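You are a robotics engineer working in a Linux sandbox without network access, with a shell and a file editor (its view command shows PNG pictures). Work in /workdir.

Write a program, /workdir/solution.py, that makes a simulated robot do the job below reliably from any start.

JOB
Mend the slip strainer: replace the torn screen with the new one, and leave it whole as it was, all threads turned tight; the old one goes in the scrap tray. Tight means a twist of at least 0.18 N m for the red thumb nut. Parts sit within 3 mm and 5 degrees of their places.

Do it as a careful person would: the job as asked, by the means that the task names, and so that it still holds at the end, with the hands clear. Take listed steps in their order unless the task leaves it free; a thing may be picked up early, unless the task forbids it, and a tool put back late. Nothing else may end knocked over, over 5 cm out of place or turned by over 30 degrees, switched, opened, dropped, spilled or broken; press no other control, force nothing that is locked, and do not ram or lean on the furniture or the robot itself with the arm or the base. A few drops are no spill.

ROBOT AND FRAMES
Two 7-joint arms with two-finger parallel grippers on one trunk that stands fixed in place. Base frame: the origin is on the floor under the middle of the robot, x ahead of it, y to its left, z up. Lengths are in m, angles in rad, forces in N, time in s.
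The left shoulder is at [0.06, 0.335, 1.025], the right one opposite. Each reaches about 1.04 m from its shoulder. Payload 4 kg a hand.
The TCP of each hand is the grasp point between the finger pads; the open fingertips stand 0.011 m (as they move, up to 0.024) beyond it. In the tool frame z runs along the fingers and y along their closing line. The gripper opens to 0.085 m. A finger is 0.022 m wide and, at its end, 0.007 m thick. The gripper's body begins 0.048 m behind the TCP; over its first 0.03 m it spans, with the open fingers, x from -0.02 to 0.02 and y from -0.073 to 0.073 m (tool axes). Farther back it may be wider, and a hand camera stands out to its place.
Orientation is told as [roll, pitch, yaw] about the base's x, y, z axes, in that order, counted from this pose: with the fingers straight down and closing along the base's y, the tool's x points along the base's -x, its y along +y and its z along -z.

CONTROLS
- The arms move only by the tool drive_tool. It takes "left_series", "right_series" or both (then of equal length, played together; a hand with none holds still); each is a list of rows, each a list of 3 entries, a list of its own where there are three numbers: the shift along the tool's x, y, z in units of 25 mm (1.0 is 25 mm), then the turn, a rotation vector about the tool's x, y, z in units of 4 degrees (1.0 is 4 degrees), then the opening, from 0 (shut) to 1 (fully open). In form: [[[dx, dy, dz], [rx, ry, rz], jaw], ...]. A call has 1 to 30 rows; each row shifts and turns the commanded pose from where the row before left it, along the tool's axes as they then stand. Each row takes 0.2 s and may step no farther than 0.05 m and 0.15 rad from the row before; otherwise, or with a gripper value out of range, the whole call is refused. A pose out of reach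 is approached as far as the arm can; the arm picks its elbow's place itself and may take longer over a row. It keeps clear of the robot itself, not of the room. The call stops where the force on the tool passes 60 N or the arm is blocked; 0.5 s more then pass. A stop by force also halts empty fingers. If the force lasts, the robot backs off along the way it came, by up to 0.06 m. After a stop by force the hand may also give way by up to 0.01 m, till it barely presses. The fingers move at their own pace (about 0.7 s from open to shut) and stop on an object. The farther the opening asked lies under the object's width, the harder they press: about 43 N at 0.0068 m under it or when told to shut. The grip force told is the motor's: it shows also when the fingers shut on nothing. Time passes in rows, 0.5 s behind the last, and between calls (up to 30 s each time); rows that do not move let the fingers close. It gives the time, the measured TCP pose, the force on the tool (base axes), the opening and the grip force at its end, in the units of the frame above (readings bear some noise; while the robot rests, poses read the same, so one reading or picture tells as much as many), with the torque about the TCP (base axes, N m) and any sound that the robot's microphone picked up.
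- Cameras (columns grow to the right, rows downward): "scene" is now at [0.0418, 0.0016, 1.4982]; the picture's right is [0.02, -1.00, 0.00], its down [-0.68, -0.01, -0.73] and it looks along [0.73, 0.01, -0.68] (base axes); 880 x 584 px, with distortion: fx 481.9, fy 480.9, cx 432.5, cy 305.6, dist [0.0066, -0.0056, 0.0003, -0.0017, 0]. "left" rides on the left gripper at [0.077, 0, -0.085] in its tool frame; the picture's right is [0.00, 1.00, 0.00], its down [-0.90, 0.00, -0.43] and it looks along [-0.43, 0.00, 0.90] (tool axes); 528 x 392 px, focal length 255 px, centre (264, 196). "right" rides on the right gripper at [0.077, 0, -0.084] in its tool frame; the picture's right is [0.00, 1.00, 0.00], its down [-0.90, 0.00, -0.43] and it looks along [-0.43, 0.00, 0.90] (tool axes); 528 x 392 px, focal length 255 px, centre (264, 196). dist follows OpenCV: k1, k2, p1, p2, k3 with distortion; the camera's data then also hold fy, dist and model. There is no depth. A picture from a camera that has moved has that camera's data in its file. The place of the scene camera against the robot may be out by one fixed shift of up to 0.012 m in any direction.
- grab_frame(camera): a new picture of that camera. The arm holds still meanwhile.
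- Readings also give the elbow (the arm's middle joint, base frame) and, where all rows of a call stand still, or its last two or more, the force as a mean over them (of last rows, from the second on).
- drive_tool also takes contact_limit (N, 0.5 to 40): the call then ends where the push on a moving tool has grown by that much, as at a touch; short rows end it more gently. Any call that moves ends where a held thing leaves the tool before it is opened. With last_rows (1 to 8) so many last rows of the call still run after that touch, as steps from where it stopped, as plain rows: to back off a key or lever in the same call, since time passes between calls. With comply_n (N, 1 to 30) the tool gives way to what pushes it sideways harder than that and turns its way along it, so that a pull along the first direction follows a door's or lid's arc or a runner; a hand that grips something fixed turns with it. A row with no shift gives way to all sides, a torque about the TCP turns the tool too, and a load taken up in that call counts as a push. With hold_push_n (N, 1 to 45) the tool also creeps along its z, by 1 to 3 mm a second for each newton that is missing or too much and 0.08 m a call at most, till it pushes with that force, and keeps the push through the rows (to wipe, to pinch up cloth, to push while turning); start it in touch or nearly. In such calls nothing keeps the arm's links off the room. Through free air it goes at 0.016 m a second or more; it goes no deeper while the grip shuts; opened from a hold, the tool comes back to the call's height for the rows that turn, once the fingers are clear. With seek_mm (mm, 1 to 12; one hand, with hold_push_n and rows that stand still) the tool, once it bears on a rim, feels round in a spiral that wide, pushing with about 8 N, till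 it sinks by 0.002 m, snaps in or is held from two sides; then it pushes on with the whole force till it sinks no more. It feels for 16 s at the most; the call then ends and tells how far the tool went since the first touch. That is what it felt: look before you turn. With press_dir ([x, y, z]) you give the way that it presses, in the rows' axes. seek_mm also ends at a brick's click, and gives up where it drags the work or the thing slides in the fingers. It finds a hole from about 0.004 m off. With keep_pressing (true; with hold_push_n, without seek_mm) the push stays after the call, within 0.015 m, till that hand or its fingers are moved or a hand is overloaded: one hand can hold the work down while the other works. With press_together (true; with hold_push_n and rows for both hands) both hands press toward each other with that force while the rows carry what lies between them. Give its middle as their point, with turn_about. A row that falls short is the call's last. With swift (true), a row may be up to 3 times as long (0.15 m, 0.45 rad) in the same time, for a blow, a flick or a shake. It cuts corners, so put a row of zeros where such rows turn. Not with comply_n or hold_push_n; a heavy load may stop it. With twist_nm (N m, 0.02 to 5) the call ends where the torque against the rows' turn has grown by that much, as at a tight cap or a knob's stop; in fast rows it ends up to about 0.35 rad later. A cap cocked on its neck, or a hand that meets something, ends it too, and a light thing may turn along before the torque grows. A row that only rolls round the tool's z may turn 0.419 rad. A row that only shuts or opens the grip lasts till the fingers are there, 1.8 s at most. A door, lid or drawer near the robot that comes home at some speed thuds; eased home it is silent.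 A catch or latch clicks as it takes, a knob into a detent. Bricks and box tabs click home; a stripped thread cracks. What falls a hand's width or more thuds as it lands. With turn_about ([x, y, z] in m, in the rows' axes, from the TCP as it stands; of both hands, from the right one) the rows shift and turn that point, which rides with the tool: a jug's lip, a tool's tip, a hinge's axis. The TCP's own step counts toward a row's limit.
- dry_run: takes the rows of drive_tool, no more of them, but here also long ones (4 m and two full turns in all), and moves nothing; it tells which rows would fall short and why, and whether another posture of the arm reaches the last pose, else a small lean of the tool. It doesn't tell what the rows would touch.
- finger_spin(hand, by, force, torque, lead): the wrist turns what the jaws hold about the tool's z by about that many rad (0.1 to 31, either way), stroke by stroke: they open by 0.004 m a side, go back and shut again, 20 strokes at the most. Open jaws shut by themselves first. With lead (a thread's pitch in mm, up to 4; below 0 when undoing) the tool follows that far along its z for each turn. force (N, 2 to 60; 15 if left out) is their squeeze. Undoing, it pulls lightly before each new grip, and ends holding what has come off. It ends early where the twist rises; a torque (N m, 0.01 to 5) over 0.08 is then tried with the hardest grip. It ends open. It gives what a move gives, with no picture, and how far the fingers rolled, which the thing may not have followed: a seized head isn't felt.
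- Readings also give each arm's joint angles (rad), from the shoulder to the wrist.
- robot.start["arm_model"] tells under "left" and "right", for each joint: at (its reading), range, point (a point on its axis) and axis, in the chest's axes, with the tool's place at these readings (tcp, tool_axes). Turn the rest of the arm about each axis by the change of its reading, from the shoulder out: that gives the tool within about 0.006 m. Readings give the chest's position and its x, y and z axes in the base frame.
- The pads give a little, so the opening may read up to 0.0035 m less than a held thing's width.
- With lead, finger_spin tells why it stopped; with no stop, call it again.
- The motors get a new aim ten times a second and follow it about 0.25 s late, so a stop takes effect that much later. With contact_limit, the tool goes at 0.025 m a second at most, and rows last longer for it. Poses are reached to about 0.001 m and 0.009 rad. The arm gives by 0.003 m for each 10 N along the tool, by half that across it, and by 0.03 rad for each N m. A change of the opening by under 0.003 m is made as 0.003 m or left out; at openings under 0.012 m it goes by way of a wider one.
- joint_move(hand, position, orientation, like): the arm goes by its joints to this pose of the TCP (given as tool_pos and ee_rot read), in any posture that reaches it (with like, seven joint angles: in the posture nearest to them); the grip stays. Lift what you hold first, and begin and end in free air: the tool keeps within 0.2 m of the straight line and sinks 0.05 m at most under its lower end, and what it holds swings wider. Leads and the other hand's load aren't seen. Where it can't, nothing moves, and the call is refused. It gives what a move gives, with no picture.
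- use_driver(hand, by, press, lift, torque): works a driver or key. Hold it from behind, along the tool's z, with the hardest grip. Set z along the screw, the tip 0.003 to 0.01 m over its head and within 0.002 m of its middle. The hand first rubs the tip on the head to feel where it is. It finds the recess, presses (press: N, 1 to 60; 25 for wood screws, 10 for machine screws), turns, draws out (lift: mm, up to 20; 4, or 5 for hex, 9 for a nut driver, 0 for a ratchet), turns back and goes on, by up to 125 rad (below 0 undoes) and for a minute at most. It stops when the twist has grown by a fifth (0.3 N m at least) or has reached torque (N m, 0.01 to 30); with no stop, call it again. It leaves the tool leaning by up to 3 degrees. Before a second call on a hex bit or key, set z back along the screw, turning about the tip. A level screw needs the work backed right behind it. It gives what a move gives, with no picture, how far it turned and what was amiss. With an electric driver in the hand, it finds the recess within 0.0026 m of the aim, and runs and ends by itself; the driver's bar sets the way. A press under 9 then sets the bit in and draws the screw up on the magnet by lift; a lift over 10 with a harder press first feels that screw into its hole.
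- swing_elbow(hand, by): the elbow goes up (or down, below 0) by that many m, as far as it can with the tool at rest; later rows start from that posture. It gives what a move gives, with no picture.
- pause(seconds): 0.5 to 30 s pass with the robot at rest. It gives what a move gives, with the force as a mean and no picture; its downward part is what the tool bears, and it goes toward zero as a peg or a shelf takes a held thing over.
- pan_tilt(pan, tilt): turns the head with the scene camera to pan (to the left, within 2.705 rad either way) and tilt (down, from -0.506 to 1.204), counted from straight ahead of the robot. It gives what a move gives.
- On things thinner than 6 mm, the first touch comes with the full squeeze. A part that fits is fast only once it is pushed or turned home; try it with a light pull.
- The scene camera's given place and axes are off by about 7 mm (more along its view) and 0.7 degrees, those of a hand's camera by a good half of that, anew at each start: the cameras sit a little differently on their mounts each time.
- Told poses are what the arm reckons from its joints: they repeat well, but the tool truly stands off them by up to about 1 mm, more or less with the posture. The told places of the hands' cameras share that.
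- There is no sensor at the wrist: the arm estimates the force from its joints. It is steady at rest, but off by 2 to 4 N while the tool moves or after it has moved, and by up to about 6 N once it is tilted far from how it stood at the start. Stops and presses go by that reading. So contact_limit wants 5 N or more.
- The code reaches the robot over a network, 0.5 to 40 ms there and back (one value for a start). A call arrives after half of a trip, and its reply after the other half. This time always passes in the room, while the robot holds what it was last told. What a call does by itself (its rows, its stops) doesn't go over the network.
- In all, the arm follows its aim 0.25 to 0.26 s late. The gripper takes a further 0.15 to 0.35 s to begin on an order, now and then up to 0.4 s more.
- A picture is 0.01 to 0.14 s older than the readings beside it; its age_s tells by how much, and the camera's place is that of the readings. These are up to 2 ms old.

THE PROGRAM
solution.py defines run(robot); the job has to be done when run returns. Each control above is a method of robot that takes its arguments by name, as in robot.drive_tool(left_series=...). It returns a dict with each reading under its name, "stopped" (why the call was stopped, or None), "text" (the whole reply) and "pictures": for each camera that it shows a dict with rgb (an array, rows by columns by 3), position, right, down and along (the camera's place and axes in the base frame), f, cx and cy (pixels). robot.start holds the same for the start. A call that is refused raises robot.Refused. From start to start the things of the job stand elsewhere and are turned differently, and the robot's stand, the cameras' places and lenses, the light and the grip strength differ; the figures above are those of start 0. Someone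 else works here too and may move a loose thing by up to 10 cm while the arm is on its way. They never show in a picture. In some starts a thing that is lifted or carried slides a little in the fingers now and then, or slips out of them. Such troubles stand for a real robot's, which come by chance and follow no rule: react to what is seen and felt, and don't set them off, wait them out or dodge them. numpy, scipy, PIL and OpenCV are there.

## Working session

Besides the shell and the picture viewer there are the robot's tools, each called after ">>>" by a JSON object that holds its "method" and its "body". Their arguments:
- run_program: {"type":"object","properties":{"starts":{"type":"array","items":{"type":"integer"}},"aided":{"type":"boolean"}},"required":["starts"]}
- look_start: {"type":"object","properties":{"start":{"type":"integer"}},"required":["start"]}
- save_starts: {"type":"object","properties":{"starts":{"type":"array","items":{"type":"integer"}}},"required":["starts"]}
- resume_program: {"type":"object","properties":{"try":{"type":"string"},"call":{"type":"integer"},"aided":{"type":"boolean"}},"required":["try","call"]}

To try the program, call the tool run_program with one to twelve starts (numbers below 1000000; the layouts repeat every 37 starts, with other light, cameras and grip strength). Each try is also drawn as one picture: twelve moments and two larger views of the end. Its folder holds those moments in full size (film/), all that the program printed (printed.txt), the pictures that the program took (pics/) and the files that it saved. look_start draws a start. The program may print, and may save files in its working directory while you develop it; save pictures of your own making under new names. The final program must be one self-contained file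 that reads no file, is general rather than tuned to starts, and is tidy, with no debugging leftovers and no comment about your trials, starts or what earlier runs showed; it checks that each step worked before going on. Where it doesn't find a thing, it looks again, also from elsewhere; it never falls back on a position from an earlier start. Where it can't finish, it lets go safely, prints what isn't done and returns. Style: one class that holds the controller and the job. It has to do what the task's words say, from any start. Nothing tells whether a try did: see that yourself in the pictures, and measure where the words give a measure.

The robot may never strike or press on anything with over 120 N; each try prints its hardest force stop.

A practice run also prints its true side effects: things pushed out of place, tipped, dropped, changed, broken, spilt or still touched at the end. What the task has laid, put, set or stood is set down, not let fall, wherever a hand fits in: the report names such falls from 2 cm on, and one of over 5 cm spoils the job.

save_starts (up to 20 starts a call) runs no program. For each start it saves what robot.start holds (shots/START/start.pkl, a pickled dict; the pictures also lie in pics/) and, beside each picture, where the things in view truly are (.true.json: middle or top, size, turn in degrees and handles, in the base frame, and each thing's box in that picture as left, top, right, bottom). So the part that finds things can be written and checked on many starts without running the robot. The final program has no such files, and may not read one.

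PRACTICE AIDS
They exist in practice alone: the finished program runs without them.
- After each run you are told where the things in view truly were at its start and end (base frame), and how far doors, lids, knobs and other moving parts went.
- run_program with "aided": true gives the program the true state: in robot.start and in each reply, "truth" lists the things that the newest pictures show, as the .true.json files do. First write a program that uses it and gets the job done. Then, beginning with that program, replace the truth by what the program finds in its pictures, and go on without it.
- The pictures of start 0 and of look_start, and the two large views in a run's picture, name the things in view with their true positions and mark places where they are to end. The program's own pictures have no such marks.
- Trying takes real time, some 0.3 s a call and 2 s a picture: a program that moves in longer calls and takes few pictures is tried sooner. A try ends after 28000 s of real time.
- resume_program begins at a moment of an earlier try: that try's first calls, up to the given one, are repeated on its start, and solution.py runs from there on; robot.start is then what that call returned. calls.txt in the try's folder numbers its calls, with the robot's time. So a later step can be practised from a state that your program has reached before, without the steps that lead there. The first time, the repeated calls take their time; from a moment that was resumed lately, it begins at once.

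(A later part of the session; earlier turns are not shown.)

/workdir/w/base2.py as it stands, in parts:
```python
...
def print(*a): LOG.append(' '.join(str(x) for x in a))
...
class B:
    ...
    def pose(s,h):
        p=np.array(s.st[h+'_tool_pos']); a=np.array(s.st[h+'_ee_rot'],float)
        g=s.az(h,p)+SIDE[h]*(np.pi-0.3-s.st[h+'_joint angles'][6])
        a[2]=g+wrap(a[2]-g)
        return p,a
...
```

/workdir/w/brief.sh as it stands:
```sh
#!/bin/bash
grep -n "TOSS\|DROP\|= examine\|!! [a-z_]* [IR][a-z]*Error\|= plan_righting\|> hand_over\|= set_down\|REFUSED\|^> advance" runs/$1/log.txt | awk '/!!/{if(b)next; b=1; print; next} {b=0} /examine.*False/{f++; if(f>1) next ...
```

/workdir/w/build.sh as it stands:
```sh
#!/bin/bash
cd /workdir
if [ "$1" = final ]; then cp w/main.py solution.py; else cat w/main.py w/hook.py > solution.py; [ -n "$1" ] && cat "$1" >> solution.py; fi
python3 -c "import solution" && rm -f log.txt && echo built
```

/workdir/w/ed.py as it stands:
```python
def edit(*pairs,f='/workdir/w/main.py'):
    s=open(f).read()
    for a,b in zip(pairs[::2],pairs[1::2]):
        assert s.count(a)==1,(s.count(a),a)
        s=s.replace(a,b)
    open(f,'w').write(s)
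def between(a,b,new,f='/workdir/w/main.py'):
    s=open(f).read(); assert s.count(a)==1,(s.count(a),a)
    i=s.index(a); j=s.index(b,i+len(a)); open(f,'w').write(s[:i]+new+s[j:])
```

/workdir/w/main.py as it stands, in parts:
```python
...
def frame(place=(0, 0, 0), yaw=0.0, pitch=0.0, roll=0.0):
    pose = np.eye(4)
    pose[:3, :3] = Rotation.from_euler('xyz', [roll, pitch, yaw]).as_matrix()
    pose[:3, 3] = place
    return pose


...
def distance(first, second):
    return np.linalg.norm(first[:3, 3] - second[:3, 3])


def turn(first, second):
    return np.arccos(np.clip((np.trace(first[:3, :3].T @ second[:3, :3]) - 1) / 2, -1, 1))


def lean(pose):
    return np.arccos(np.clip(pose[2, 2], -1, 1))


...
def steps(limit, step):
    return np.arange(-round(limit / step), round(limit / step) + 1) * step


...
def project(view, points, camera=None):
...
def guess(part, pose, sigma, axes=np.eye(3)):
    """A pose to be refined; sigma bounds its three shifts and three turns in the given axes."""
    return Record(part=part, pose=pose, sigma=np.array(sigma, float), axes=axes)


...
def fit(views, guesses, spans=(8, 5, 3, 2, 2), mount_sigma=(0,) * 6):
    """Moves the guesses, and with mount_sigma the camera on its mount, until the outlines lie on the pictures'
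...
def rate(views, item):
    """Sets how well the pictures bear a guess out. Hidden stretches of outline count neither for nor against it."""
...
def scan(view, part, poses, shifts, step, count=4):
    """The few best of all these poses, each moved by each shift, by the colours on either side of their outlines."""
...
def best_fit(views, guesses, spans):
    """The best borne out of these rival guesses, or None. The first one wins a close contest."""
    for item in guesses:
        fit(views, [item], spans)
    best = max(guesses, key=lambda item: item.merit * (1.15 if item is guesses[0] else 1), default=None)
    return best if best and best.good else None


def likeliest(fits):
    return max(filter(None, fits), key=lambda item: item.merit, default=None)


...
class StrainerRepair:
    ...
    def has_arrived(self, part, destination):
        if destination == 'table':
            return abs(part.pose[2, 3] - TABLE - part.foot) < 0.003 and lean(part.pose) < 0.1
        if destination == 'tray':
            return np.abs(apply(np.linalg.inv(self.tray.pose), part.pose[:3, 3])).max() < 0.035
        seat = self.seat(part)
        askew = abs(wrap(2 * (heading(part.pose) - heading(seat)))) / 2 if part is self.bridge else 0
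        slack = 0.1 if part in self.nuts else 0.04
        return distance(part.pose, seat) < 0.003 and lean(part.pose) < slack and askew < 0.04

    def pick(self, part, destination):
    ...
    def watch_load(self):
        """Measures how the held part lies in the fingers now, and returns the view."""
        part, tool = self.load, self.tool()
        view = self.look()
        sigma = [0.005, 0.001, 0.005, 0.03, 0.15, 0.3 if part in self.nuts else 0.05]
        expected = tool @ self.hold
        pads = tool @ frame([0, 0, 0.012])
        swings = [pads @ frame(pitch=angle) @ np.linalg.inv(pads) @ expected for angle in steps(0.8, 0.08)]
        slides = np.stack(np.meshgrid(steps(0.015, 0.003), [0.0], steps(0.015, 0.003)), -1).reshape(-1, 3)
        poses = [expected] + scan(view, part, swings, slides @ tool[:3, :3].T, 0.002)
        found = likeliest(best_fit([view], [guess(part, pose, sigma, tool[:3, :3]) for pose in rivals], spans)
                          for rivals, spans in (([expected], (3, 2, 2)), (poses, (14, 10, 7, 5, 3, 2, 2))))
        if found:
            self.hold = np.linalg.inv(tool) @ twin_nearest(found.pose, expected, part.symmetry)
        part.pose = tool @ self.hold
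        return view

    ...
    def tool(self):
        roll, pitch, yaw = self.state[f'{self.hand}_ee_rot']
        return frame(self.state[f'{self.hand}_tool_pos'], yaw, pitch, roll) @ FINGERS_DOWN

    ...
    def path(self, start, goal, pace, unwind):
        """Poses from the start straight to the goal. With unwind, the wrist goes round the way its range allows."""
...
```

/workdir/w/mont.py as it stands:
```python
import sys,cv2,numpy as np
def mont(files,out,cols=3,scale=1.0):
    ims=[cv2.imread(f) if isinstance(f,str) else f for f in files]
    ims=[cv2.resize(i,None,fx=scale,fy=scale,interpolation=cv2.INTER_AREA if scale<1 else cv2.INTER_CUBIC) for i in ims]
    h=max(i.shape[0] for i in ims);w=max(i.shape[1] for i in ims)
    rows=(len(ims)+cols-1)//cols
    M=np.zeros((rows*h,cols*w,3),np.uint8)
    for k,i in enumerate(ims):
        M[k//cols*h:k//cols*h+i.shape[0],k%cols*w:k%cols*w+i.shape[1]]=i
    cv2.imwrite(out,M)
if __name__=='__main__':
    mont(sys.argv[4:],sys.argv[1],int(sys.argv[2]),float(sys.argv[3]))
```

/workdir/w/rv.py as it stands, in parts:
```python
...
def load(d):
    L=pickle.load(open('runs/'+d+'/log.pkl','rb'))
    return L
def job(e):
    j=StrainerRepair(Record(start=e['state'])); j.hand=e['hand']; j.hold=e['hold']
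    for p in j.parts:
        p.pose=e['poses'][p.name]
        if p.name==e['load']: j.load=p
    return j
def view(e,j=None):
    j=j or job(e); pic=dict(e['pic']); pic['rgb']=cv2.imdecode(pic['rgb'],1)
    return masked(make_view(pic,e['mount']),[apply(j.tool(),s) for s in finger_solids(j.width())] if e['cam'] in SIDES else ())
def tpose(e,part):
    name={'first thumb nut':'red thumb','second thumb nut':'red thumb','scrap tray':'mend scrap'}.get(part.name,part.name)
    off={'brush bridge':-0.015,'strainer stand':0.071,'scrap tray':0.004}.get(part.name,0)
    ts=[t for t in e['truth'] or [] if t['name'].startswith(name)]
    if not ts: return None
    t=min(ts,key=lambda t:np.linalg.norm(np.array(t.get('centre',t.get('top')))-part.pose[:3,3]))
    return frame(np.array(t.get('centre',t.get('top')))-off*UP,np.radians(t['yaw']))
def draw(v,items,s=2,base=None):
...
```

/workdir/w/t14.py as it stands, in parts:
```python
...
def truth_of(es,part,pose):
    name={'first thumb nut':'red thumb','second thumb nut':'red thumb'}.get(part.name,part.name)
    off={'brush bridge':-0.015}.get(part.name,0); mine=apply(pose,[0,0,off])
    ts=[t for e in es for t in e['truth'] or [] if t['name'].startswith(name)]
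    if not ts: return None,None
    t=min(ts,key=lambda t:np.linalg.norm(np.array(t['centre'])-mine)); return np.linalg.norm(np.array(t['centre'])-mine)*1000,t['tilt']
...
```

```bash
cd /workdir; n=$(grep -n "!!" runs/027_start1065/log.txt | head -1 | cut -d: -f1); sed -n "$((n-9)),$((n+1))p" runs/027_start1065/log.txt | cut -c1-180; w/brief.sh 027_start1065 | grep -v "advance\|set_down True"; for s in 1064 1068; do echo; echo $s; grep -n "False\|NONE\|seek" runs/027_start$s/log.txt | grep -v "fit" | cut -c1-170; done; cat w/sum.py | head -40
```

```text
      . fit second thumb nut n4 seen 1.00 agr 0.99 
      = track second thumb nut True [0.5915 0.2711 0.7480 y19 l0.0] ERR [0.5, -0.9, 0.0] yaw 3.7 tilt 0 (0.3s)
      #261 drive_ l12 {'contact_limit': 8} t 847 [0.5865 0.2733 0.7965] [-0.    0.31  2.69] F [ 2. -1.  1.] w 0.0445 j7 0.52  
      #262 drive_ l3  t 848 [0.5865 0.2746 0.7989] [0.   0.3  2.69] F [ 0. -3. -0.] w 0.0445 j7 0.52  
      #263 drive_ l3  t 849 [0.5855 0.2736 0.7978] [-0.    0.3   2.68] F [ 0. -1. -1.] w 0.0445 j7 0.51  
      #264 look left (pic 68)
      . fit second thumb nut n1 seen 0.04 agr 0.08 NONE
      . fit second thumb nut n4 seen 0.16 agr 0.96 NONE
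      = track second thumb nut False [0.5915 0.2711 0.7480 y19 l0.0] ERR [-0.5, -67.9, 0.0] yaw -17.3 tilt 0 (0.5s)
      !! close_in InterruptedError the second thumb nut is not where it was
    !! pick InterruptedError the second thumb nut is not where it was
538: !! close_in  the second nut is not where it was
556: = examine second nut True [0.5923 0.3382 0.7480 y-26 l0.0] ERR [0.3, -0.8, 0.0] yaw -17.4 tilt 0 
572: = examine second nut True [0.5925 0.3391 0.7480 y-8 l0.0] ERR [0.5, 0.1, 0.0] yaw 0.9 tilt 0 
761: = set_down False 

1064

1068
398:    = close_in False (0.9s)
459:      = track_stand False [0.5750 -0.0304 0.7400 y-90 l0.0] ERR [-0.0, -0.4, -0.0] yaw -0.0 tilt 0 (2.2s)
619:      #308 drive_ r3 {'hold_push_n': 8, 'seek_mm': 3} t 946 [ 0.5757 -0.1153  0.9002] [-0.01  0.    2.89] F [-10.  -0.   8.] w 0.0278 j7 -0.79  
import sys,re,glob,numpy as np,collections
pat=sys.argv[1]; lim=float(sys.argv[2]) if len(sys.argv)>2 else 3.5
st=collections.defaultdict(list)
for f in sorted(glob.glob('runs/%s/log.txt'%pat)):
    pic=None; fits=[]; out=[]; ctx=''
    for l in open(f):
        s=l.strip()
        m=re.search(r'\(pic (\d+)\)',s)
        if m: pic=m[1]; fits=[]
        if s.startswith(('> pick','> place','> straddle','> survey','> inspect')): ctx=s[2:]
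        m=re.match(r'\. fit (.*) n(\d+) seen (\S+) agr (\S+)',s)
        if m: fits.append((m[1],float(m[3]),float(m[4])))
        if s.startswith('!!'): out.append('pic %s %s'%(pic,s[:110]))
        if 'heard' in s and 'heard: nothing' not in s: out.append('pic %s %s ... %s'%(pic,s[:30],s[s.index('heard'):][:60]))
        if 'seek' in s: out.append('pic %s %s SEEK'%(pic,ctx))
        m=re.match(r'= (track_stand|track|watch_load|straddle) (.*?)(ERR (\[.*?\]) yaw (\S+) tilt (\S+)|err \?| \(\d)',s)
        if m:
            e=np.array(eval(m[4])) if m[4] else np.zeros(3)
            key=(m[1],ctx.split()[1].replace('first','nut').replace('second','nut') if len(ctx.split())>1 and m[1]!='track_stand' else '')
            best=max(fits,key=lambda f:f[1]*f[2]**2) if fits and m[1]!='track_stand' else ('',1,1)
            st[key].append((*e,best[1],best[2]))
            if np.linalg.norm(e)>lim or 'False' in m[2] or best[2]<0.72: out.append('pic %s %s: %s %s %s seen %.2f agr %.2f'%(pic,ctx,m[1],'False' if 'False' in m[2] else '',m[4],*best[1:]))
    print(f[5:-8]); 
    for o in out[:int(sys.argv[3]) if len(sys.argv)>3 else 12]: print('   ',o)
for k,v in sorted(st.items()):
    v=np.array(v); print(k,len(v),'med|e|',np.median(abs(v[:,:3]),0),'p95',np.round(np.percentile(abs(v[:,:3]),95,axis=0),1),'seen p5/50',np.round(np.percentile(v[:,3],[5,50]),2),'agr',np.round(np.percentile(v[:,4],[5,50]),2))
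```

```bash
cd /workdir; python3 w/sum.py '027*' 3.5 6; sed -n 735,762p runs/027_start1065/log.txt | grep -v "\. fit" | cut -c1-170; grep -c look runs/027_start1064/log.txt; grep -n "^> \|^  > " runs/027_start1064/log.txt | head -40
```

```text
027_start1054
027_start1055
027_start1061
    pic 73 place second thumb nut seat SEEK
027_start1062
    pic 88 place first thumb nut seat SEEK
027_start1063
    pic 73 place second thumb nut seat SEEK
027_start1064
027_start1065
    pic 68 pick second thumb nut seat: track False [-0.5, -67.9, 0.0] seen 0.16 agr 0.96
    pic 68 !! close_in InterruptedError the second thumb nut is not where it was
    pic 68 !! pick InterruptedError the second thumb nut is not where it was
    pic 68 !! advance InterruptedError the second thumb nut is not where it was
    pic 93 place first thumb nut seat: watch_load  [-1.9, -0.1, -4.8] seen 0.63 agr 0.99
027_start1066
    pic 46 place torn screen tray: track  [-2.4, 2.6, 0.0] seen 0.51 agr 0.99
    pic 88 place first thumb nut seat: watch_load  [-3.2, 0.5, -5.6] seen 0.56 agr 0.98
027_start1067
    pic 74 place second thumb nut seat SEEK
027_start1068
    pic 57 place new screen seat: track_stand False [-0.0, -0.4, -0.0] seen 1.00 agr 1.00
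    pic 76 place second thumb nut seat SEEK
027_start1069
    pic 86 place first thumb nut seat: watch_load  [-4.0, -0.2, -6.8] seen 0.56 agr 0.98
027_start1070
    pic 72 place second thumb nut seat SEEK
('straddle', 'nut') 216 med|e| [0.5 0.5 0.9] p95 [1.2 1.5 1.8] seen p5/50 [0.74 0.85] agr [0.97 0.99]
('track', '') 72 med|e| [0.5 0.6 0.2] p95 [1.6 1.3 1.7] seen p5/50 [0.5  0.86] agr [0.96 0.99]
('track', 'brush') 98 med|e| [0.5 0.4 0. ] p95 [1.2 1.4 1. ] seen p5/50 [0.37 0.68] agr [0.9  0.98]
('track', 'new') 50 med|e| [0.4 0.7 0. ] p95 [1.1 1.5 1. ] seen p5/50 [0.37 0.65] agr [0.93 1.  ]
('track', 'nut') 126 med|e| [0.5 0.5 0. ] p95 [1.7 1.5 1.1] seen p5/50 [0.75 0.89] agr [0.99 0.99]
('track', 'torn') 72 med|e| [0.5 0.8 0. ] p95 [1.4 1.5 1. ] seen p5/50 [0.42 0.6 ] agr [0.99 1.  ]
('track_stand', '') 542 med|e| [0.5 0.5 0. ] p95 [1.5 1.6 0. ] seen p5/50 [1. 1.] agr [1. 1.]
('watch_load', 'brush') 126 med|e| [0.4 0.7 0.8] p95 [1.3 1.3 1.6] seen p5/50 [0.3  0.38] agr [0.86 0.94]
('watch_load', 'new') 61 med|e| [0.3 0.6 0.9] p95 [1.  1.4 1.8] seen p5/50 [0.37 0.48] agr [0.93 0.99]
('watch_load', 'nut') 243 med|e| [0.6 0.5 0.7] p95 [1.7 1.4 1.8] seen p5/50 [0.5  0.61] agr [0.98 0.99]
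('watch_load', 'torn') 69 med|e| [0.6 0.7 0.6] p95 [1.3 1.5 1.3] seen p5/50 [0.32 0.43] agr [0.99 1.  ]
      #368 drive_ l3  t 1192 [ 0.5748 -0.0686  0.7971] [0.   0.29 2.63] F [ 0.  0. -1.] w 0.0439 j7 -0.24  
      #369 drive_ l3  t 1193 [ 0.5748 -0.0686  0.7986] [0.   0.3  2.63] F [ 1.  0. -2.] w 0.0439 j7 -0.24  
      #370 drive_ l7 {'contact_limit': 8} t 1195 [ 0.5749 -0.0685  0.7672] [-0.    0.3   2.63] F [ 0. -1.  0.] w 0.0439 j7 -0.26  
      #371 drive_ l3  t 1196 [ 0.5749 -0.0684  0.7675] [0.   0.31 2.63] F [ 1. -1. -2.] w 0.0439 j7 -0.25  
      #372 drive_ l3  t 1197 [ 0.5745 -0.068   0.7676] [0.   0.3  2.63] F [ 1. -2. -1.] w 0.0439 j7 -0.25  
      #373 look left (pic 92)
      = track first thumb nut True [0.5800 -0.0716 0.7480 y15 l0.0] ERR [-0.0, -1.6, 0.0] yaw 0.1 tilt 0 (0.5s)
    = close_in True (1.6s)
    #374 drive_ l5  t 1200 [ 0.5745 -0.068   0.7677] [0.   0.3  2.63] F [ 1. -2. -1.] w 0.0281 j7 -0.25  
  > place first thumb nut seat
    #375 drive_ l6  t 1201 [ 0.5745 -0.0681  0.7862] [0.   0.3  2.63] F [ 1. -2. -1.] w 0.0281 j7 -0.25  
    #376 look left (pic 93)
    = watch_load [0.5771 -0.0701 0.7622 y16 l11.4] ERR [-1.9, -0.1, -4.8] yaw 0.3 tilt 1 hold [-0.0039  0.0004  0.0239] (0.3s)
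    = choose_goal seat [0.6414 -0.0113 0.8830 y7 l0.0] (0.0s)
    > set_down first thumb nut seat
      #377 drive_ l12  t 1205 [ 0.5744 -0.0676  0.9303] [0.   0.3  2.63] F [ 0. -3. -2.] w 0.0281 j7 -0.22  
      #378 drive_ l6  t 1206 [ 0.6356 -0.0064  0.9302] [-0.    0.5   2.47] F [ 0. -2. -1.] w 0.0281 j7 0.14  
      #379 look left (pic 94)
      = watch_load [0.6436 -0.0130 0.9117 y7 l10.4] ERR [0.6, -1.0, -0.3] yaw 0.6 tilt 11 hold [0.0003 0.0002 0.0212] (0.2s)
      = track_stand True [0.6547 0.0708 0.7400 y82 l0.0] ERR [0.7, -2.2, -0.0] yaw -0.2 tilt 0 (0.0s)
    = set_down False (0.3s)
    = choose_goal seat [0.6426 -0.0133 0.8830 y7 l0.0] (0.0s)
119
1:> survey
2:  > park
5:  > park
11:  > calibrate left strainer
27:  > calibrate right strainer
49:> advance first thumb nut table
50:  > straddle first thumb nut
73:  > straddle first thumb nut
85:  > straddle first thumb nut
96:  > place first thumb nut table
142:> advance second thumb nut table
143:  > straddle second thumb nut
164:  > straddle second thumb nut
176:  > straddle second thumb nut
187:  > place second thumb nut table
228:> advance brush bridge table
229:  > pick brush bridge table
255:  > place brush bridge table
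296:> advance torn screen tray
297:  > pick torn screen tray
327:  > place torn screen tray
380:> advance new screen seat
381:  > pick new screen seat
410:  > place new screen seat
463:> advance brush bridge seat
464:  > pick brush bridge seat
491:  > place brush bridge seat
534:> advance second thumb nut seat
535:  > pick second thumb nut seat
561:  > place second thumb nut seat
605:> advance second thumb nut seat
606:  > run_down second thumb nut
656:  > tighten second thumb nut
678:> advance first thumb nut seat
679:  > pick first thumb nut seat
706:  > place first thumb nut seat
745:> advance first thumb nut seat
746:  > pick first thumb nut seat
770:  > place first thumb nut seat
807:> advance first thumb nut seat
```

```bash
cd /workdir; sed -n 706,770p runs/027_start1064/log.txt | grep -v "\. fit" | cut -c1-170 | tail -32; cat > w/t30.py <<'EOF'
import sys; sys.path.insert(0,'w')
from rv import *
ims=[]
for d,k in (('027_start1065',93),('027_start1066',88),('027_start1069',86)):
    L=load(d); e=L[k]; j=job(e); v=view(e); part=j.load; tool=j.tool()
    exp=tool@j.hold; got=e['after'][part.name]
    sigma=[0.005, 0.001, 0.005, 0.03, 0.15, 0.3]
    g=guess(part,exp,sigma,tool[:3,:3]); fit([v],[g],(3,2,2)); g2=guess(part,got,[0]*6); rate([v],g2)
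    print(d,'near',g.pose[:3,3],np.degrees(lean(g.pose)).round(1),round(g.seen,2),round(g.agreement,2),'got',got[:3,3],np.degrees(lean(got)).round(1),round(g2.seen,2),round(g2.agreement,2),'exp',exp[:3,3],tpose(e,part)[:3,3])
    c=project(v,exp[None,:3,3])[0].astype(int)
    for p in (exp,g.pose,got): ims.append(draw(v,[(part,p)],4)[4*c[1]-160:4*c[1]+160,4*c[0]-180:4*c[0]+180])
mont(ims,'w/a.png',3)
EOF
python3 w/t30.py
```

```text
      #370 drive_ l15 {'contact_limit': 6} t 1164 [0.6289 0.196  0.9011] [-0.02  0.   -2.97] F [ 0. -2.  1.] w 0.0276 j7 -0.36 stopped in row 13 (left hand): the force on
      #371 look left (pic 90)
      = watch_load [0.6313 0.1965 0.8850 y55 l1.3] ERR [2.3, 0.5, 2.0] yaw 0.4 tilt 0 hold [0.0024 0.0003 0.0161] (0.3s)
    = set_down True (0.9s)
    #372 drive_ l5  t 1166 [0.6289 0.1962 0.9011] [-0.02  0.   -2.97] F [-0. -2.  1.] w 0.0447 j7 -0.36  
    #373 drive_ l5  t 1168 [0.6287 0.1961 0.9312] [-0.02  0.   -2.97] F [ 1. -2.  1.] w 0.0447 j7 -0.36  
    #374 look left (pic 91)
    = track_stand True [0.6220 0.1121 0.7400 y-95 l0.0] ERR [-0.0, 1.1, -0.0] yaw 0.4 tilt 0 (0.0s)
    = track first thumb nut True [0.6307 0.1967 0.8855 y55 l0.8] ERR [1.7, 0.7, 2.5] yaw 0.2 tilt 0 (0.0s)
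> advance first thumb nut seat
  > pick first thumb nut seat
    = plan first thumb nut seat left lean 0.01 [0.6287 0.1969 0.8830 y55 l0.0] (0.1s)
    > close_in first thumb nut
      #375 drive_ l7  t 1170 [0.6292 0.1957 0.9931] [-0.02  0.   -2.97] F [-1. -2.  2.] w 0.0447 j7 -0.37  
      #376 drive_ l9  t 1172 [0.6302 0.1968 0.9934] [-0.01  0.    2.54] F [-2.  1.  1.] w 0.0447 j7 0.35  
      #377 look left (pic 92)
      = track first thumb nut True [0.6299 0.1961 0.8841 y55 l0.8] ERR [0.9, 0.1, 1.1] yaw 0.3 tilt 0 (0.0s)
      #378 drive_ l13 {'contact_limit': 8} t 1176 [0.6299 0.196  0.9297] [-0.    0.    2.54] F [ 1. -1.  2.] w 0.0447 j7 0.35  
      #379 drive_ l3  t 1177 [0.6296 0.1954 0.9328] [-0.01 -0.    2.54] F [ 0. -1. -1.] w 0.0447 j7 0.34  
      #380 drive_ l3  t 1178 [0.6298 0.1959 0.9312] [ 0.   -0.    2.53] F [ 0. -0.  1.] w 0.0444 j7 0.35  
      #381 look left (pic 93)
      = track first thumb nut True [0.6288 0.1963 0.8817 y55 l0.5] ERR [-0.2, 0.3, -1.3] yaw 0.5 tilt 0 (0.0s)
      #382 drive_ l1 {'contact_limit': 8} t 1179 [0.6287 0.1959 0.9293] [ 0.   -0.    2.54] F [0. 0. 0.] w 0.0444 j7 0.35  
      #383 drive_ l3  t 1180 [0.6285 0.1968 0.9293] [-0.01 -0.01  2.55] F [-0. -0. -0.] w 0.0447 j7 0.34  
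      #384 drive_ l3  t 1181 [0.6284 0.1958 0.9297] [-0.01  0.    2.54] F [ 0. -1.  1.] w 0.0447 j7 0.34  
      #385 drive_ l7 {'contact_limit': 8} t 1183 [0.6298 0.1967 0.898 ] [-0.01 -0.01  2.54] F [-1. -1.  2.] w 0.0444 j7 0.34  
      #386 drive_ l3  t 1184 [0.6289 0.1959 0.8997] [ 0.   -0.    2.54] F [-1.  0.  0.] w 0.0447 j7 0.34  
      #387 look left (pic 94)
      = track first thumb nut True [0.6292 0.1967 0.8823 y55 l0.3] ERR [0.2, 0.7, -0.7] yaw -0.2 tilt 0 (0.1s)
    = close_in True (0.5s)
    #388 drive_ l5  t 1186 [0.629  0.1962 0.8996] [-0.   -0.    2.54] F [0. 0. 1.] w 0.0276 j7 0.34  
  > place first thumb nut seat
027_start1065 near [ 0.5796 -0.0713  0.7665] 0.6 0.55 0.99 got [ 0.5771 -0.0701  0.7622] 11.4 0.63 0.99 exp [ 0.58   -0.0717  0.7665] [ 0.579 -0.07   0.767]
027_start1066 near [ 0.641  -0.1436  0.7652] 0.2 0.49 0.99 got [ 0.6378 -0.1435  0.7604] 11.9 0.51 0.98 exp [ 0.6415 -0.1432  0.7658] [ 0.641 -0.144  0.766]
027_start1069 near [ 0.5318 -0.1     0.7655] 0.9 0.47 0.99 got [ 0.528  -0.1002  0.7602] 16.1 0.55 0.98 exp [ 0.5325 -0.1003  0.7665] [ 0.532 -0.1    0.767]
```

View /workdir/w/a.png

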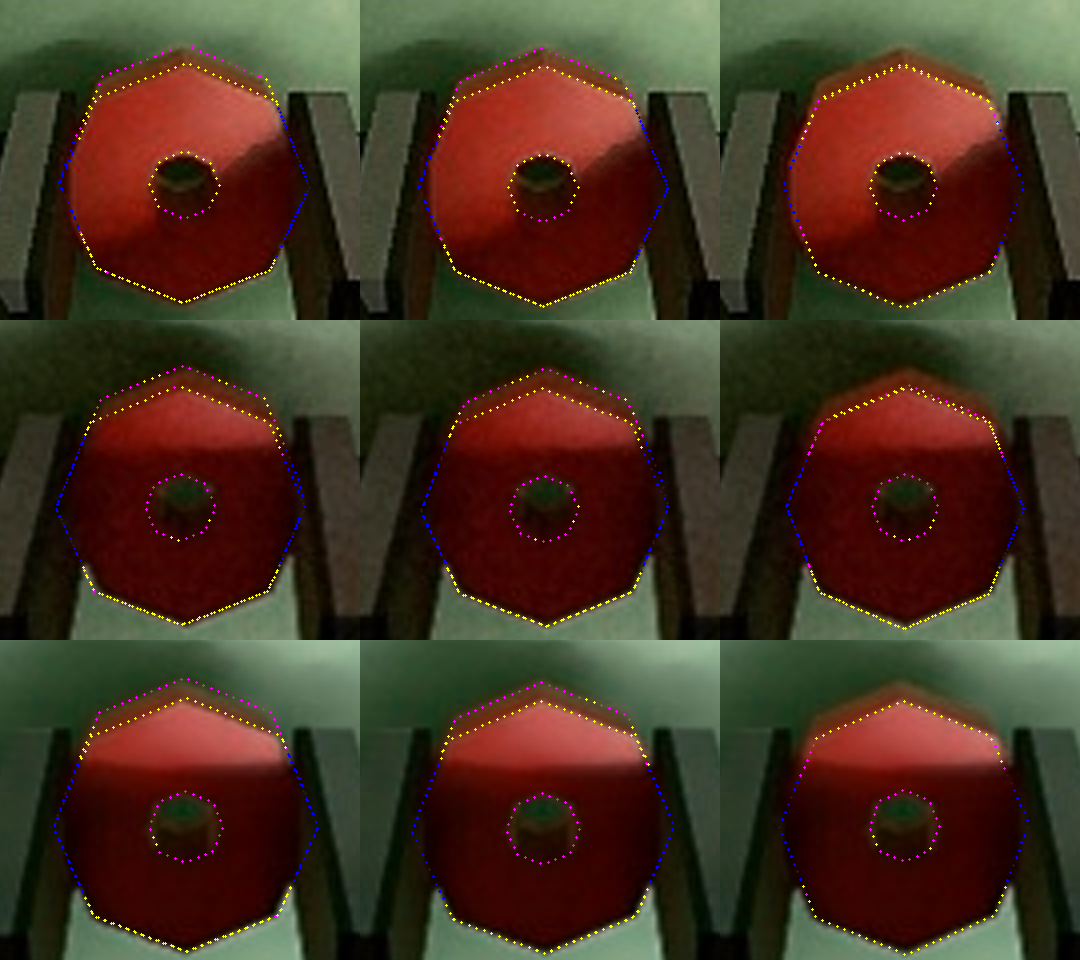

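```bash
cd /workdir; cat > w/t31.py <<'EOF'
import sys,glob; sys.path.insert(0,'w')
from rv import *
from t14 import truth_of
from multiprocessing import Pool
def one(d):
    L=load(d[5:]); out=[]
    for k,e in enumerate(L):
        if not e['load'] or not e['truth']: continue
        j=job(e); view_=view(e); part=j.load; tool=j.tool()
        sigma = [0.005, 0.001, 0.005, 0.03, 0.15, 0.3 if part in j.nuts else 0.05]
        expected = tool @ j.hold
        got=e['after'].get(part.name)
        if got is None or (distance(got,expected)<0.002 and turn(got,expected)<0.05): continue
        pads = tool @ frame([0, 0, 0.012])
        swings = [pads @ frame(pitch=angle) @ np.linalg.inv(pads) @ expected for angle in steps(0.8, 0.08)]
        slides = np.stack(np.meshgrid(steps(0.015, 0.003), [0.0], steps(0.015, 0.003)), -1).reshape(-1, 3)
        poses = [expected] + scan(view_, part, swings, slides @ tool[:3, :3].T, 0.002)
        F=[best_fit([view_], [guess(part, pose, sigma, tool[:3, :3]) for pose in rivals], spans) for rivals, spans in (([expected], (3, 2, 2)), (poses, (14, 10, 7, 5, 3, 2, 2)))]
        if all(F) and distance(F[0].pose,F[1].pose)>0.0015:
            E=[truth_of([e],part,f.pose) for f in F]
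            if E[0][0] is not None: out.append((F[1].merit/F[0].merit,d[5:],k,part.name[:6],'err near %.1f wide %.1f'%(E[0][0],E[1][0]),'lean %.0f %.0f true %s'%(np.degrees(lean(F[0].pose)),np.degrees(lean(F[1].pose)),E[0][1]),'merit %.2f'%F[0].merit))
    return out
if __name__=='__main__':
    R=[r for o in Pool(2).map(one,[d for p in ('016*','02[0-47]*') for d in sorted(glob.glob('runs/'+p)) if glob.glob(d+'/log.pkl')]) for r in o]
    for r in sorted(R):
        if r[0]>1: print('%.2f'%r[0],*r[1:])
EOF
timeout 570 python3 w/t31.py
```

```text
1.03 020_start1002 53 brush  err near 3.7 wide 0.7 lean 114 114 true 114 merit 0.68
1.04 016_start1018 61 brush  err near 1.0 wide 2.1 lean 1 1 true 0 merit 0.31
1.11 016_start1020 86 first  err near 0.9 wide 3.5 lean 1 11 true 0 merit 0.57
1.16 027_start1065 93 first  err near 1.6 wide 5.0 lean 1 11 true 1 merit 0.54
1.17 020_start1002 60 brush  err near 5.1 wide 0.8 lean 59 59 true 57 merit 0.61
1.17 022_start1040 93 first  err near 0.7 wide 2.3 lean 61 47 true 62 merit 0.45
1.25 016_start1020 70 second err near 7.0 wide 1.8 lean 1 15 true 16 merit 0.46
1.27 022_start1037 58 first  err near 11.1 wide 3.1 lean 49 75 true 73 merit 0.33
1.30 027_start1069 87 first  err near 6.9 wide 1.6 lean 1 15 true 16 merit 0.44
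1.31 020_start1028 13 first  err near 1.9 wide 1.4 lean 2 0 true 0 merit 0.43
1.33 024_start1051 71 second err near 7.1 wide 2.7 lean 2 24 true 27 merit 0.46
1.36 020_start1002 63 brush  err near 1.8 wide 1.8 lean 1 1 true 1 merit 0.31
1.37 020_start1002 48 brush  err near 8.6 wide 1.3 lean 58 47 true 45 merit 0.46
1.51 020_start1002 56 brush  err near 4.5 wide 1.3 lean 61 48 true 46 merit 0.46
1.57 020_start1002 51 brush  err near 6.6 wide 2.4 lean 123 114 true 114 merit 0.47
1.74 020_start1002 44 brush  err near 22.2 wide 0.5 lean 49 46 true 45 merit 0.37
1.87 024_start1060 37 brush  err near 1.4 wide 1.4 lean 2 0 true 0 merit 0.23
1.90 020_start1002 45 brush  err near 9.4 wide 1.6 lean 125 110 true 111 merit 0.40
1.92 020_start1002 59 brush  err near 5.3 wide 1.9 lean 130 115 true 115 merit 0.36
2.02 020_start1002 43 brush  err near 19.3 wide 0.6 lean 120 103 true 103 merit 0.31
2.40 020_start1002 42 brush  err near 13.6 wide 0.2 lean 68 84 true 82 merit 0.29
2.51 027_start1069 53 new sc err near 2.3 wide 0.7 lean 3 1 true 1 merit 0.18
2.71 027_start1066 52 new sc err near 2.2 wide 1.3 lean 3 2 true 2 merit 0.16
2.72 024_start1058 52 new sc err near 1.4 wide 1.4 lean 3 1 true 1 merit 0.15
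2.94 016_start1018 51 new sc err near 3.8 wide 1.3 lean 5 1 true 1 merit 0.15
3.17 020_start1034 65 new sc err near 2.3 wide 1.9 lean 4 1 true 1 merit 0.15
3.49 020_start1032 74 new sc err near 2.5 wide 1.4 lean 3 1 true 1 merit 0.12
3.72 016_start1017 51 new sc err near 1.9 wide 1.9 lean 4 1 true 1 merit 0.10
3.99 024_start1060 52 new sc err near 2.2 wide 1.3 lean 3 1 true 1 merit 0.07
4.29 027_start1064 52 new sc err near 2.5 wide 1.2 lean 5 1 true 1 merit 0.09
4.48 027_start1067 52 new sc err near 2.7 wide 0.8 lean 5 1 true 1 merit 0.10
```

```bash
cd /workdir/w; python3 - <<'EOF'
from ed import *
edit("""        found = likeliest(best_fit([view], [guess(part, pose, sigma, tool[:3, :3]) for pose in rivals], spans)
                          for rivals, spans in (([expected], (3, 2, 2)), (poses, (14, 10, 7, 5, 3, 2, 2))))
        if found:
""","""        stayed, slid = (best_fit([view], [guess(part, pose, sigma, tool[:3, :3]) for pose in rivals], spans)
                        for rivals, spans in (([expected], (3, 2, 2)), (poses, (14, 10, 7, 5, 3, 2, 2))))
        found = slid if slid and (not stayed or slid.merit > 1.2 * stayed.merit) else stayed
        if found:
""",
"""        slack = 0.1 if part in self.nuts else 0.04
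        return distance(part.pose, seat) < 0.003 and lean(part.pose) < slack and askew < 0.04
""","""        gap, tilt = (0.0045, 0.1) if part in self.nuts else (0.003, 0.04)
        return distance(part.pose, seat) < gap and lean(part.pose) < tilt and askew < 0.04
""")
EOF
cd /workdir; w/build.sh w/exp4.py
```

```text
built
```

>>> {"method": "run_program", "body": {"starts": [1071,1072,1073,1074,1075,1076,1077,1078], "aided": true}}

```text
start 1071: the program ran to its end; ended at 1077 s after 337 calls; force stops 0; side effects: none; picture: runs/028_start1071/film.png
truly, at the start (base frame, m): strainer stand middle [0.634, 0.107, 0.811], turned -87.0 degrees; new screen middle [0.798, 0.087, 0.76], turned -96.0 degrees; brush bridge middle [0.634, 0.107, 0.853], turned -87.0 degrees; red thumb nut middle [0.629, 0.192, 0.876], turned -87.0 degrees; red thumb nut middle [0.638, 0.022, 0.876], turned -87.0 degrees; torn screen middle [0.634, 0.107, 0.827], turned -87.0 degrees; mend scrap top [0.7, -0.178, 0.744], turned -90.0 degrees; square rod middle [0.655, 0.374, 0.781], turned -90.0 degrees; square rod middle [0.655, 0.41, 0.781], turned -90.0 degrees; square rod middle [0.655, 0.446, 0.781], turned -90.0 degrees; rod block middle [0.655, 0.41, 0.752], turned -90.0 degrees; scrap tray middle [0.7, -0.178, 0.754], turned -90.0 degrees; upturned bud vase middle [0.795, 0.41, 0.799], turned -90.0 degrees
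truly, at the end (base frame, m): strainer stand middle [0.634, 0.107, 0.811], turned -87.0 degrees; new screen middle [0.8, 0.086, 0.76], turned -95.0 degrees; brush bridge middle [0.7, 0.246, 0.781], turned -68.0 degrees; red thumb nut middle [0.58, 0.291, 0.748], turned 45.0 degrees; red thumb nut middle [0.592, -0.05, 0.748], turned -30.0 degrees; torn screen middle [0.634, 0.107, 0.827], turned -87.0 degrees; mend scrap top [0.7, -0.178, 0.744], turned -90.0 degrees; square rod middle [0.651, 0.458, 0.781], turned -86.0 degrees; square rod middle [0.654, 0.422, 0.781], turned -86.0 degrees; square rod middle [0.657, 0.386, 0.781], turned -86.0 degrees; rod block middle [0.654, 0.423, 0.752], turned -86.0 degrees
calls 337 time 1077 cpu 157

start 1072: the program ran to its end; ended at 1127 s after 360 calls; force stops 0; side effects: none; picture: runs/028_start1072/film.png
truly, at the start (base frame, m): strainer stand middle [0.6, 0.106, 0.811], turned -80.0 degrees; new screen middle [0.773, 0.18, 0.76], turned 88.0 degrees; brush bridge middle [0.6, 0.106, 0.853], turned -80.0 degrees; red thumb nut middle [0.585, 0.19, 0.876], turned -80.0 degrees; red thumb nut middle [0.616, 0.022, 0.876], turned -80.0 degrees; torn screen middle [0.6, 0.106, 0.827], turned -80.0 degrees; mend scrap top [0.65, -0.228, 0.744], turned -90.0 degrees; square rod middle [0.605, 0.324, 0.781], turned -90.0 degrees; square rod middle [0.605, 0.36, 0.781], turned -90.0 degrees; square rod middle [0.605, 0.396, 0.781], turned -90.0 degrees; rod block middle [0.605, 0.36, 0.752], turned -90.0 degrees; upturned bud vase middle [0.745, 0.36, 0.799], turned -90.0 degrees; bisque collar middle [0.745, 0.36, 0.755], turned -90.0 degrees; scrap tray middle [0.65, -0.228, 0.754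], turned -90.0 degrees; chuck plate middle [0.72, 0.555, 0.753], turned -90.0 degrees
truly, at the end (base frame, m): strainer stand middle [0.6, 0.106, 0.811], turned -79.0 degrees; new screen middle [0.773, 0.18, 0.76], turned 88.0 degrees; brush bridge middle [0.62, -0.068, 0.781], turned 110.0 degrees; red thumb nut middle [0.682, 0.28, 0.748], turned 31.0 degrees; red thumb nut middle [0.531, -0.04, 0.748], turned 0.0 degrees; torn screen middle [0.601, 0.107, 0.827], turned -80.0 degrees; mend scrap top [0.65, -0.229, 0.744], turned -90.0 degrees; square rod middle [0.605, 0.396, 0.781], turned -90.0 degrees; square rod middle [0.605, 0.36, 0.781], turned -90.0 degrees; rod block middle [0.605, 0.36, 0.752], turned -90.0 degrees
toss the brush bridge slipped out of the fingers
calls 360 time 1127 cpu 166

start 1073: the program ran to its end; ended at 1187 s after 371 calls; force stops 0; side effects: mend bridge was dropped, not set down; picture: runs/028_start1073/film.png
truly, at the start (base frame, m): strainer stand middle [0.599, 0.046, 0.811], turned -90.0 degrees; new screen middle [0.769, 0.131, 0.76], turned 48.0 degrees; brush bridge middle [0.599, 0.046, 0.853], turned -90.0 degrees; red thumb nut middle [0.599, 0.131, 0.876], turned -90.0 degrees; red thumb nut middle [0.599, -0.039, 0.876], turned -90.0 degrees; torn screen middle [0.599, 0.046, 0.827], turned -90.0 degrees; mend scrap top [0.65, -0.228, 0.744], turned -90.0 degrees; scrap tray middle [0.65, -0.228, 0.754], turned -90.0 degrees; square rod middle [0.605, 0.324, 0.781], turned -90.0 degrees; square rod middle [0.605, 0.36, 0.781], turned -90.0 degrees; square rod middle [0.605, 0.396, 0.781], turned -90.0 degrees; rod block middle [0.605, 0.36, 0.752], turned -90.0 degrees
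truly, at the end (base frame, m): strainer stand middle [0.598, 0.046, 0.811], turned -90.0 degrees; new screen middle [0.782, 0.139, 0.76], turned 48.0 degrees; brush bridge middle [0.671, 0.25, 0.781], turned 0.0 degrees; red thumb nut middle [0.532, 0.3, 0.748], turned 44.0 degrees; red thumb nut middle [0.701, -0.089, 0.748], turned 135.0 degrees; torn screen middle [0.598, 0.046, 0.827], turned -90.0 degrees; mend scrap top [0.65, -0.228, 0.744], turned -90.0 degrees; square rod middle [0.605, 0.396, 0.781], turned -90.0 degrees; square rod middle [0.605, 0.36, 0.781], turned -90.0 degrees; rod block middle [0.605, 0.36, 0.752], turned -90.0 degrees
again the brush bridge is not where it was
calls 371 time 1187 cpu 170

start 1074: the program ran to its end; ended at 1428 s after 486 calls; force stops 0; side effects: mend bridge on the floor; picture: runs/028_start1074/film.png
truly, at the start (base frame, m): strainer stand middle [0.6, 0.117, 0.811], turned -95.0 degrees; new screen middle [0.764, 0.062, 0.76], turned -14.0 degrees; brush bridge middle [0.6, 0.117, 0.853], turned -95.0 degrees; red thumb nut middle [0.608, 0.202, 0.876], turned -95.0 degrees; red thumb nut middle [0.593, 0.033, 0.876], turned -95.0 degrees; torn screen middle [0.6, 0.117, 0.827], turned -95.0 degrees; mend scrap top [0.65, -0.228, 0.744], turned -90.0 degrees; square rod middle [0.605, 0.324, 0.781], turned -90.0 degrees; square rod middle [0.605, 0.36, 0.781], turned -90.0 degrees; square rod middle [0.605, 0.396, 0.781], turned -90.0 degrees; rod block middle [0.605, 0.36, 0.752], turned -90.0 degrees; upturned bud vase middle [0.745, 0.36, 0.799], turned -90.0 degrees
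truly, at the end (base frame, m): strainer stand middle [0.6, 0.117, 0.811], turned -95.0 degrees; new screen middle [0.809, 0.053, 0.76], turned 11.0 degrees; brush bridge middle [0.355, 0.784, 0.029], turned 153.0 degrees; red thumb nut middle [0.53, 0.301, 0.748], turned 45.0 degrees; red thumb nut middle [0.551, -0.061, 0.748], turned -30.0 degrees; torn screen middle [0.6, 0.116, 0.827], turned -94.0 degrees; mend scrap top [0.65, -0.235, 0.744], turned -90.0 degrees; scrap tray middle [0.65, -0.235, 0.754], turned -90.0 degrees; square rod middle [0.604, 0.325, 0.781], turned -91.0 degrees; square rod middle [0.604, 0.361, 0.781], turned -90.0 degrees; rod block middle [0.604, 0.362, 0.752], turned -90.0 degrees; square rod middle [0.605, 0.397, 0.781], turned -90.0 degrees; upturned bud vase middle [0.745, 0.36, 0.799], turned -90.0 degrees; bisque collar middle [0.745, 0.36, 0.755], turned -90.0 degrees; leaflet middle [0.976, -0.019, 0.873], turned -89.0 degrees
again no hand can take the brush bridge where it lies
again the left hand met something on its way down
again the brush bridge is not where it was
again the brush bridge is not where it was
again the brush bridge is not where it was
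again the brush bridge is not where it was
ile "solution.py", line 1743, in tidy
    raise RuntimeError('not tidied')
RuntimeError: not tidied

calls 486 time 1428 cpu 225

start 1075: the program ran to its end; ended at 919 s after 250 calls; force stops 0; side effects: none; picture: runs/028_start1075/film.png
truly, at the start (base frame, m): strainer stand middle [0.649, 0.096, 0.811], turned -99.0 degrees; new screen middle [0.808, 0.193, 0.76], turned -176.0 degrees; brush bridge middle [0.649, 0.096, 0.853], turned -99.0 degrees; red thumb nut middle [0.662, 0.18, 0.876], turned -99.0 degrees; red thumb nut middle [0.636, 0.012, 0.876], turned -99.0 degrees; torn screen middle [0.649, 0.096, 0.827], turned -99.0 degrees; mend scrap top [0.7, -0.178, 0.744], turned -90.0 degrees; square rod middle [0.655, 0.374, 0.781], turned -90.0 degrees; square rod middle [0.655, 0.41, 0.781], turned -90.0 degrees; square rod middle [0.655, 0.446, 0.781], turned -90.0 degrees; rod block middle [0.655, 0.41, 0.752], turned -90.0 degrees; scrap tray middle [0.7, -0.178, 0.754], turned -90.0 degrees; upturned bud vase middle [0.795, 0.41, 0.799], turned -90.0 degrees
truly, at the end (base frame, m): strainer stand middle [0.649, 0.096, 0.811], turned -99.0 degrees; new screen middle [0.808, 0.193, 0.76], turned -176.0 degrees; brush bridge middle [0.699, 0.252, 0.793], turned -105.0 degrees; red thumb nut middle [0.59, 0.329, 0.748], turned -151.0 degrees; red thumb nut middle [0.583, -0.06, 0.748], turned -45.0 degrees; torn screen middle [0.649, 0.096, 0.827], turned -99.0 degrees; mend scrap top [0.7, -0.178, 0.744], turned -90.0 degrees; square rod middle [0.655, 0.374, 0.781], turned -90.0 degrees; square rod middle [0.655, 0.41, 0.781], turned -90.0 degrees; upturned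 bud vase middle [0.795, 0.41, 0.799], turned -90.0 degrees; square rod middle [0.655, 0.446, 0.781], turned -90.0 degrees; rod block middle [0.655, 0.41, 0.752], turned -90.0 degrees; bisque collar middle [0.795, 0.41, 0.755], turned -90.0 degrees; chuck plate middle [0.77, 0.605, 0.753], turned -90.0 degrees
again no hand can take the brush bridge where it lies
again no hand can take the brush bridge where it lies
again no hand can take the brush bridge where it lies
again no hand can take the brush bridge where it lies
again no hand can take the brush bridge where it lies
ile "solution.py", line 1743, in tidy
    raise RuntimeError('not tidied')
RuntimeError: not tidied

calls 250 time 919 cpu 142

start 1076: the program ran to its end; ended at 1193 s after 358 calls; force stops 0; side effects: none; picture: runs/028_start1076/film.png
truly, at the start (base frame, m): strainer stand middle [0.685, -0.056, 0.811], turned -82.0 degrees; new screen middle [0.75, 0.18, 0.76], turned 20.0 degrees; brush bridge middle [0.685, -0.056, 0.853], turned -82.0 degrees; red thumb nut middle [0.673, 0.028, 0.876], turned -82.0 degrees; red thumb nut middle [0.698, -0.14, 0.876], turned -82.0 degrees; torn screen middle [0.685, -0.056, 0.827], turned -82.0 degrees; mend scrap top [0.65, -0.278, 0.744], turned -90.0 degrees; scrap tray middle [0.65, -0.278, 0.754], turned -90.0 degrees; square rod middle [0.605, 0.274, 0.781], turned -90.0 degrees; square rod middle [0.605, 0.31, 0.781], turned -90.0 degrees; square rod middle [0.605, 0.346, 0.781], turned -90.0 degrees
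truly, at the end (base frame, m): strainer stand middle [0.685, -0.056, 0.811], turned -82.0 degrees; new screen middle [0.785, 0.195, 0.76], turned 10.0 degrees; brush bridge middle [0.57, 0.11, 0.781], turned 75.0 degrees; red thumb nut middle [0.55, -0.051, 0.748], turned 135.0 degrees; red thumb nut middle [0.56, -0.132, 0.748], turned -45.0 degrees; torn screen middle [0.685, -0.056, 0.827], turned -82.0 degrees; mend scrap top [0.65, -0.278, 0.744], turned -90.0 degrees; square rod middle [0.605, 0.346, 0.781], turned -89.0 degrees
calls 358 time 1193 cpu 161

start 1077: the program ran to its end; ended at 1147 s after 355 calls; force stops 0; side effects: none; picture: runs/028_start1077/film.png
truly, at the start (base frame, m): strainer stand middle [0.603, 0.025, 0.811], turned -75.0 degrees; new screen middle [0.718, 0.238, 0.76], turned 12.0 degrees; brush bridge middle [0.603, 0.025, 0.853], turned -75.0 degrees; red thumb nut middle [0.58, 0.107, 0.876], turned -75.0 degrees; red thumb nut middle [0.625, -0.057, 0.876], turned -75.0 degrees; torn screen middle [0.603, 0.025, 0.827], turned -75.0 degrees; mend scrap top [0.65, -0.228, 0.744], turned -90.0 degrees; square rod middle [0.605, 0.324, 0.781], turned -90.0 degrees; square rod middle [0.605, 0.36, 0.781], turned -90.0 degrees; scrap tray middle [0.65, -0.228, 0.754], turned -90.0 degrees
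truly, at the end (base frame, m): strainer stand middle [0.602, 0.024, 0.811], turned -75.0 degrees; new screen middle [0.721, 0.242, 0.76], turned 12.0 degrees; brush bridge middle [0.56, 0.212, 0.781], turned -82.0 degrees; red thumb nut middle [0.72, 0.09, 0.748], turned 105.0 degrees; red thumb nut middle [0.531, -0.111, 0.748], turned 15.0 degrees; torn screen middle [0.602, 0.024, 0.827], turned -75.0 degrees; mend scrap top [0.65, -0.228, 0.744], turned -90.0 degrees; square rod middle [0.605, 0.396, 0.781], turned -90.0 degrees; square rod middle [0.605, 0.36, 0.781], turned -90.0 degrees; rod block middle [0.605, 0.36, 0.752], turned -90.0 degrees
again the brush bridge is not where it was set down
calls 355 time 1147 cpu 174

start 1078: the program ran to its end; ended at 957 s after 257 calls; force stops 0; side effects: none; picture: runs/028_start1078/film.png
truly, at the start (base frame, m): strainer stand middle [0.633, 0.022, 0.811], turned -90.0 degrees; new screen middle [0.824, 0.179, 0.76], turned 33.0 degrees; brush bridge middle [0.633, 0.022, 0.853], turned -90.0 degrees; red thumb nut middle [0.634, 0.107, 0.876], turned -90.0 degrees; red thumb nut middle [0.633, -0.063, 0.876], turned -90.0 degrees; torn screen middle [0.633, 0.022, 0.827], turned -90.0 degrees; mend scrap top [0.724, -0.221, 0.744], turned 134.0 degrees; square rod middle [0.655, 0.274, 0.781], turned -90.0 degrees; square rod middle [0.655, 0.31, 0.781], turned -90.0 degrees; square rod middle [0.655, 0.346, 0.781], turned -90.0 degrees; rod block middle [0.655, 0.31, 0.752], turned -90.0 degrees; scrap tray middle [0.724, -0.221, 0.754], turned 134.0 degrees
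truly, at the end (base frame, m): strainer stand middle [0.633, 0.022, 0.811], turned -90.0 degrees; new screen middle [0.824, 0.179, 0.76], turned 33.0 degrees; brush bridge middle [0.72, 0.094, 0.793], turned -71.0 degrees; red thumb nut middle [0.591, 0.409, 0.748], turned -74.0 degrees; red thumb nut middle [0.591, -0.161, 0.748], turned -60.0 degrees; torn screen middle [0.633, 0.021, 0.827], turned -92.0 degrees; mend scrap top [0.724, -0.221, 0.744], turned 134.0 degrees; upturned bud vase middle [0.795, 0.31, 0.799], turned -90.0 degrees; rod block middle [0.655, 0.31, 0.752], turned -90.0 degrees; square rod middle [0.655, 0.346, 0.781], turned -90.0 degrees; bisque collar middle [0.795, 0.31, 0.755], turned -90.0 degrees; scrap tray middle [0.724, -0.221, 0.754], turned 134.0 degrees; leaflet middle [0.969, -0.155, 0.873], turned -89.0 degrees
again the left hand met something on its way down
again no hand can take the brush bridge where it lies
again no hand can take the brush bridge where it lies
again no hand can take the brush bridge where it lies
again no hand can take the brush bridge where it lies
ile "solution.py", line 1743, in tidy
    raise RuntimeError('not tidied')
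RuntimeError: not tidied

calls 257 time 957 cpu 145
```

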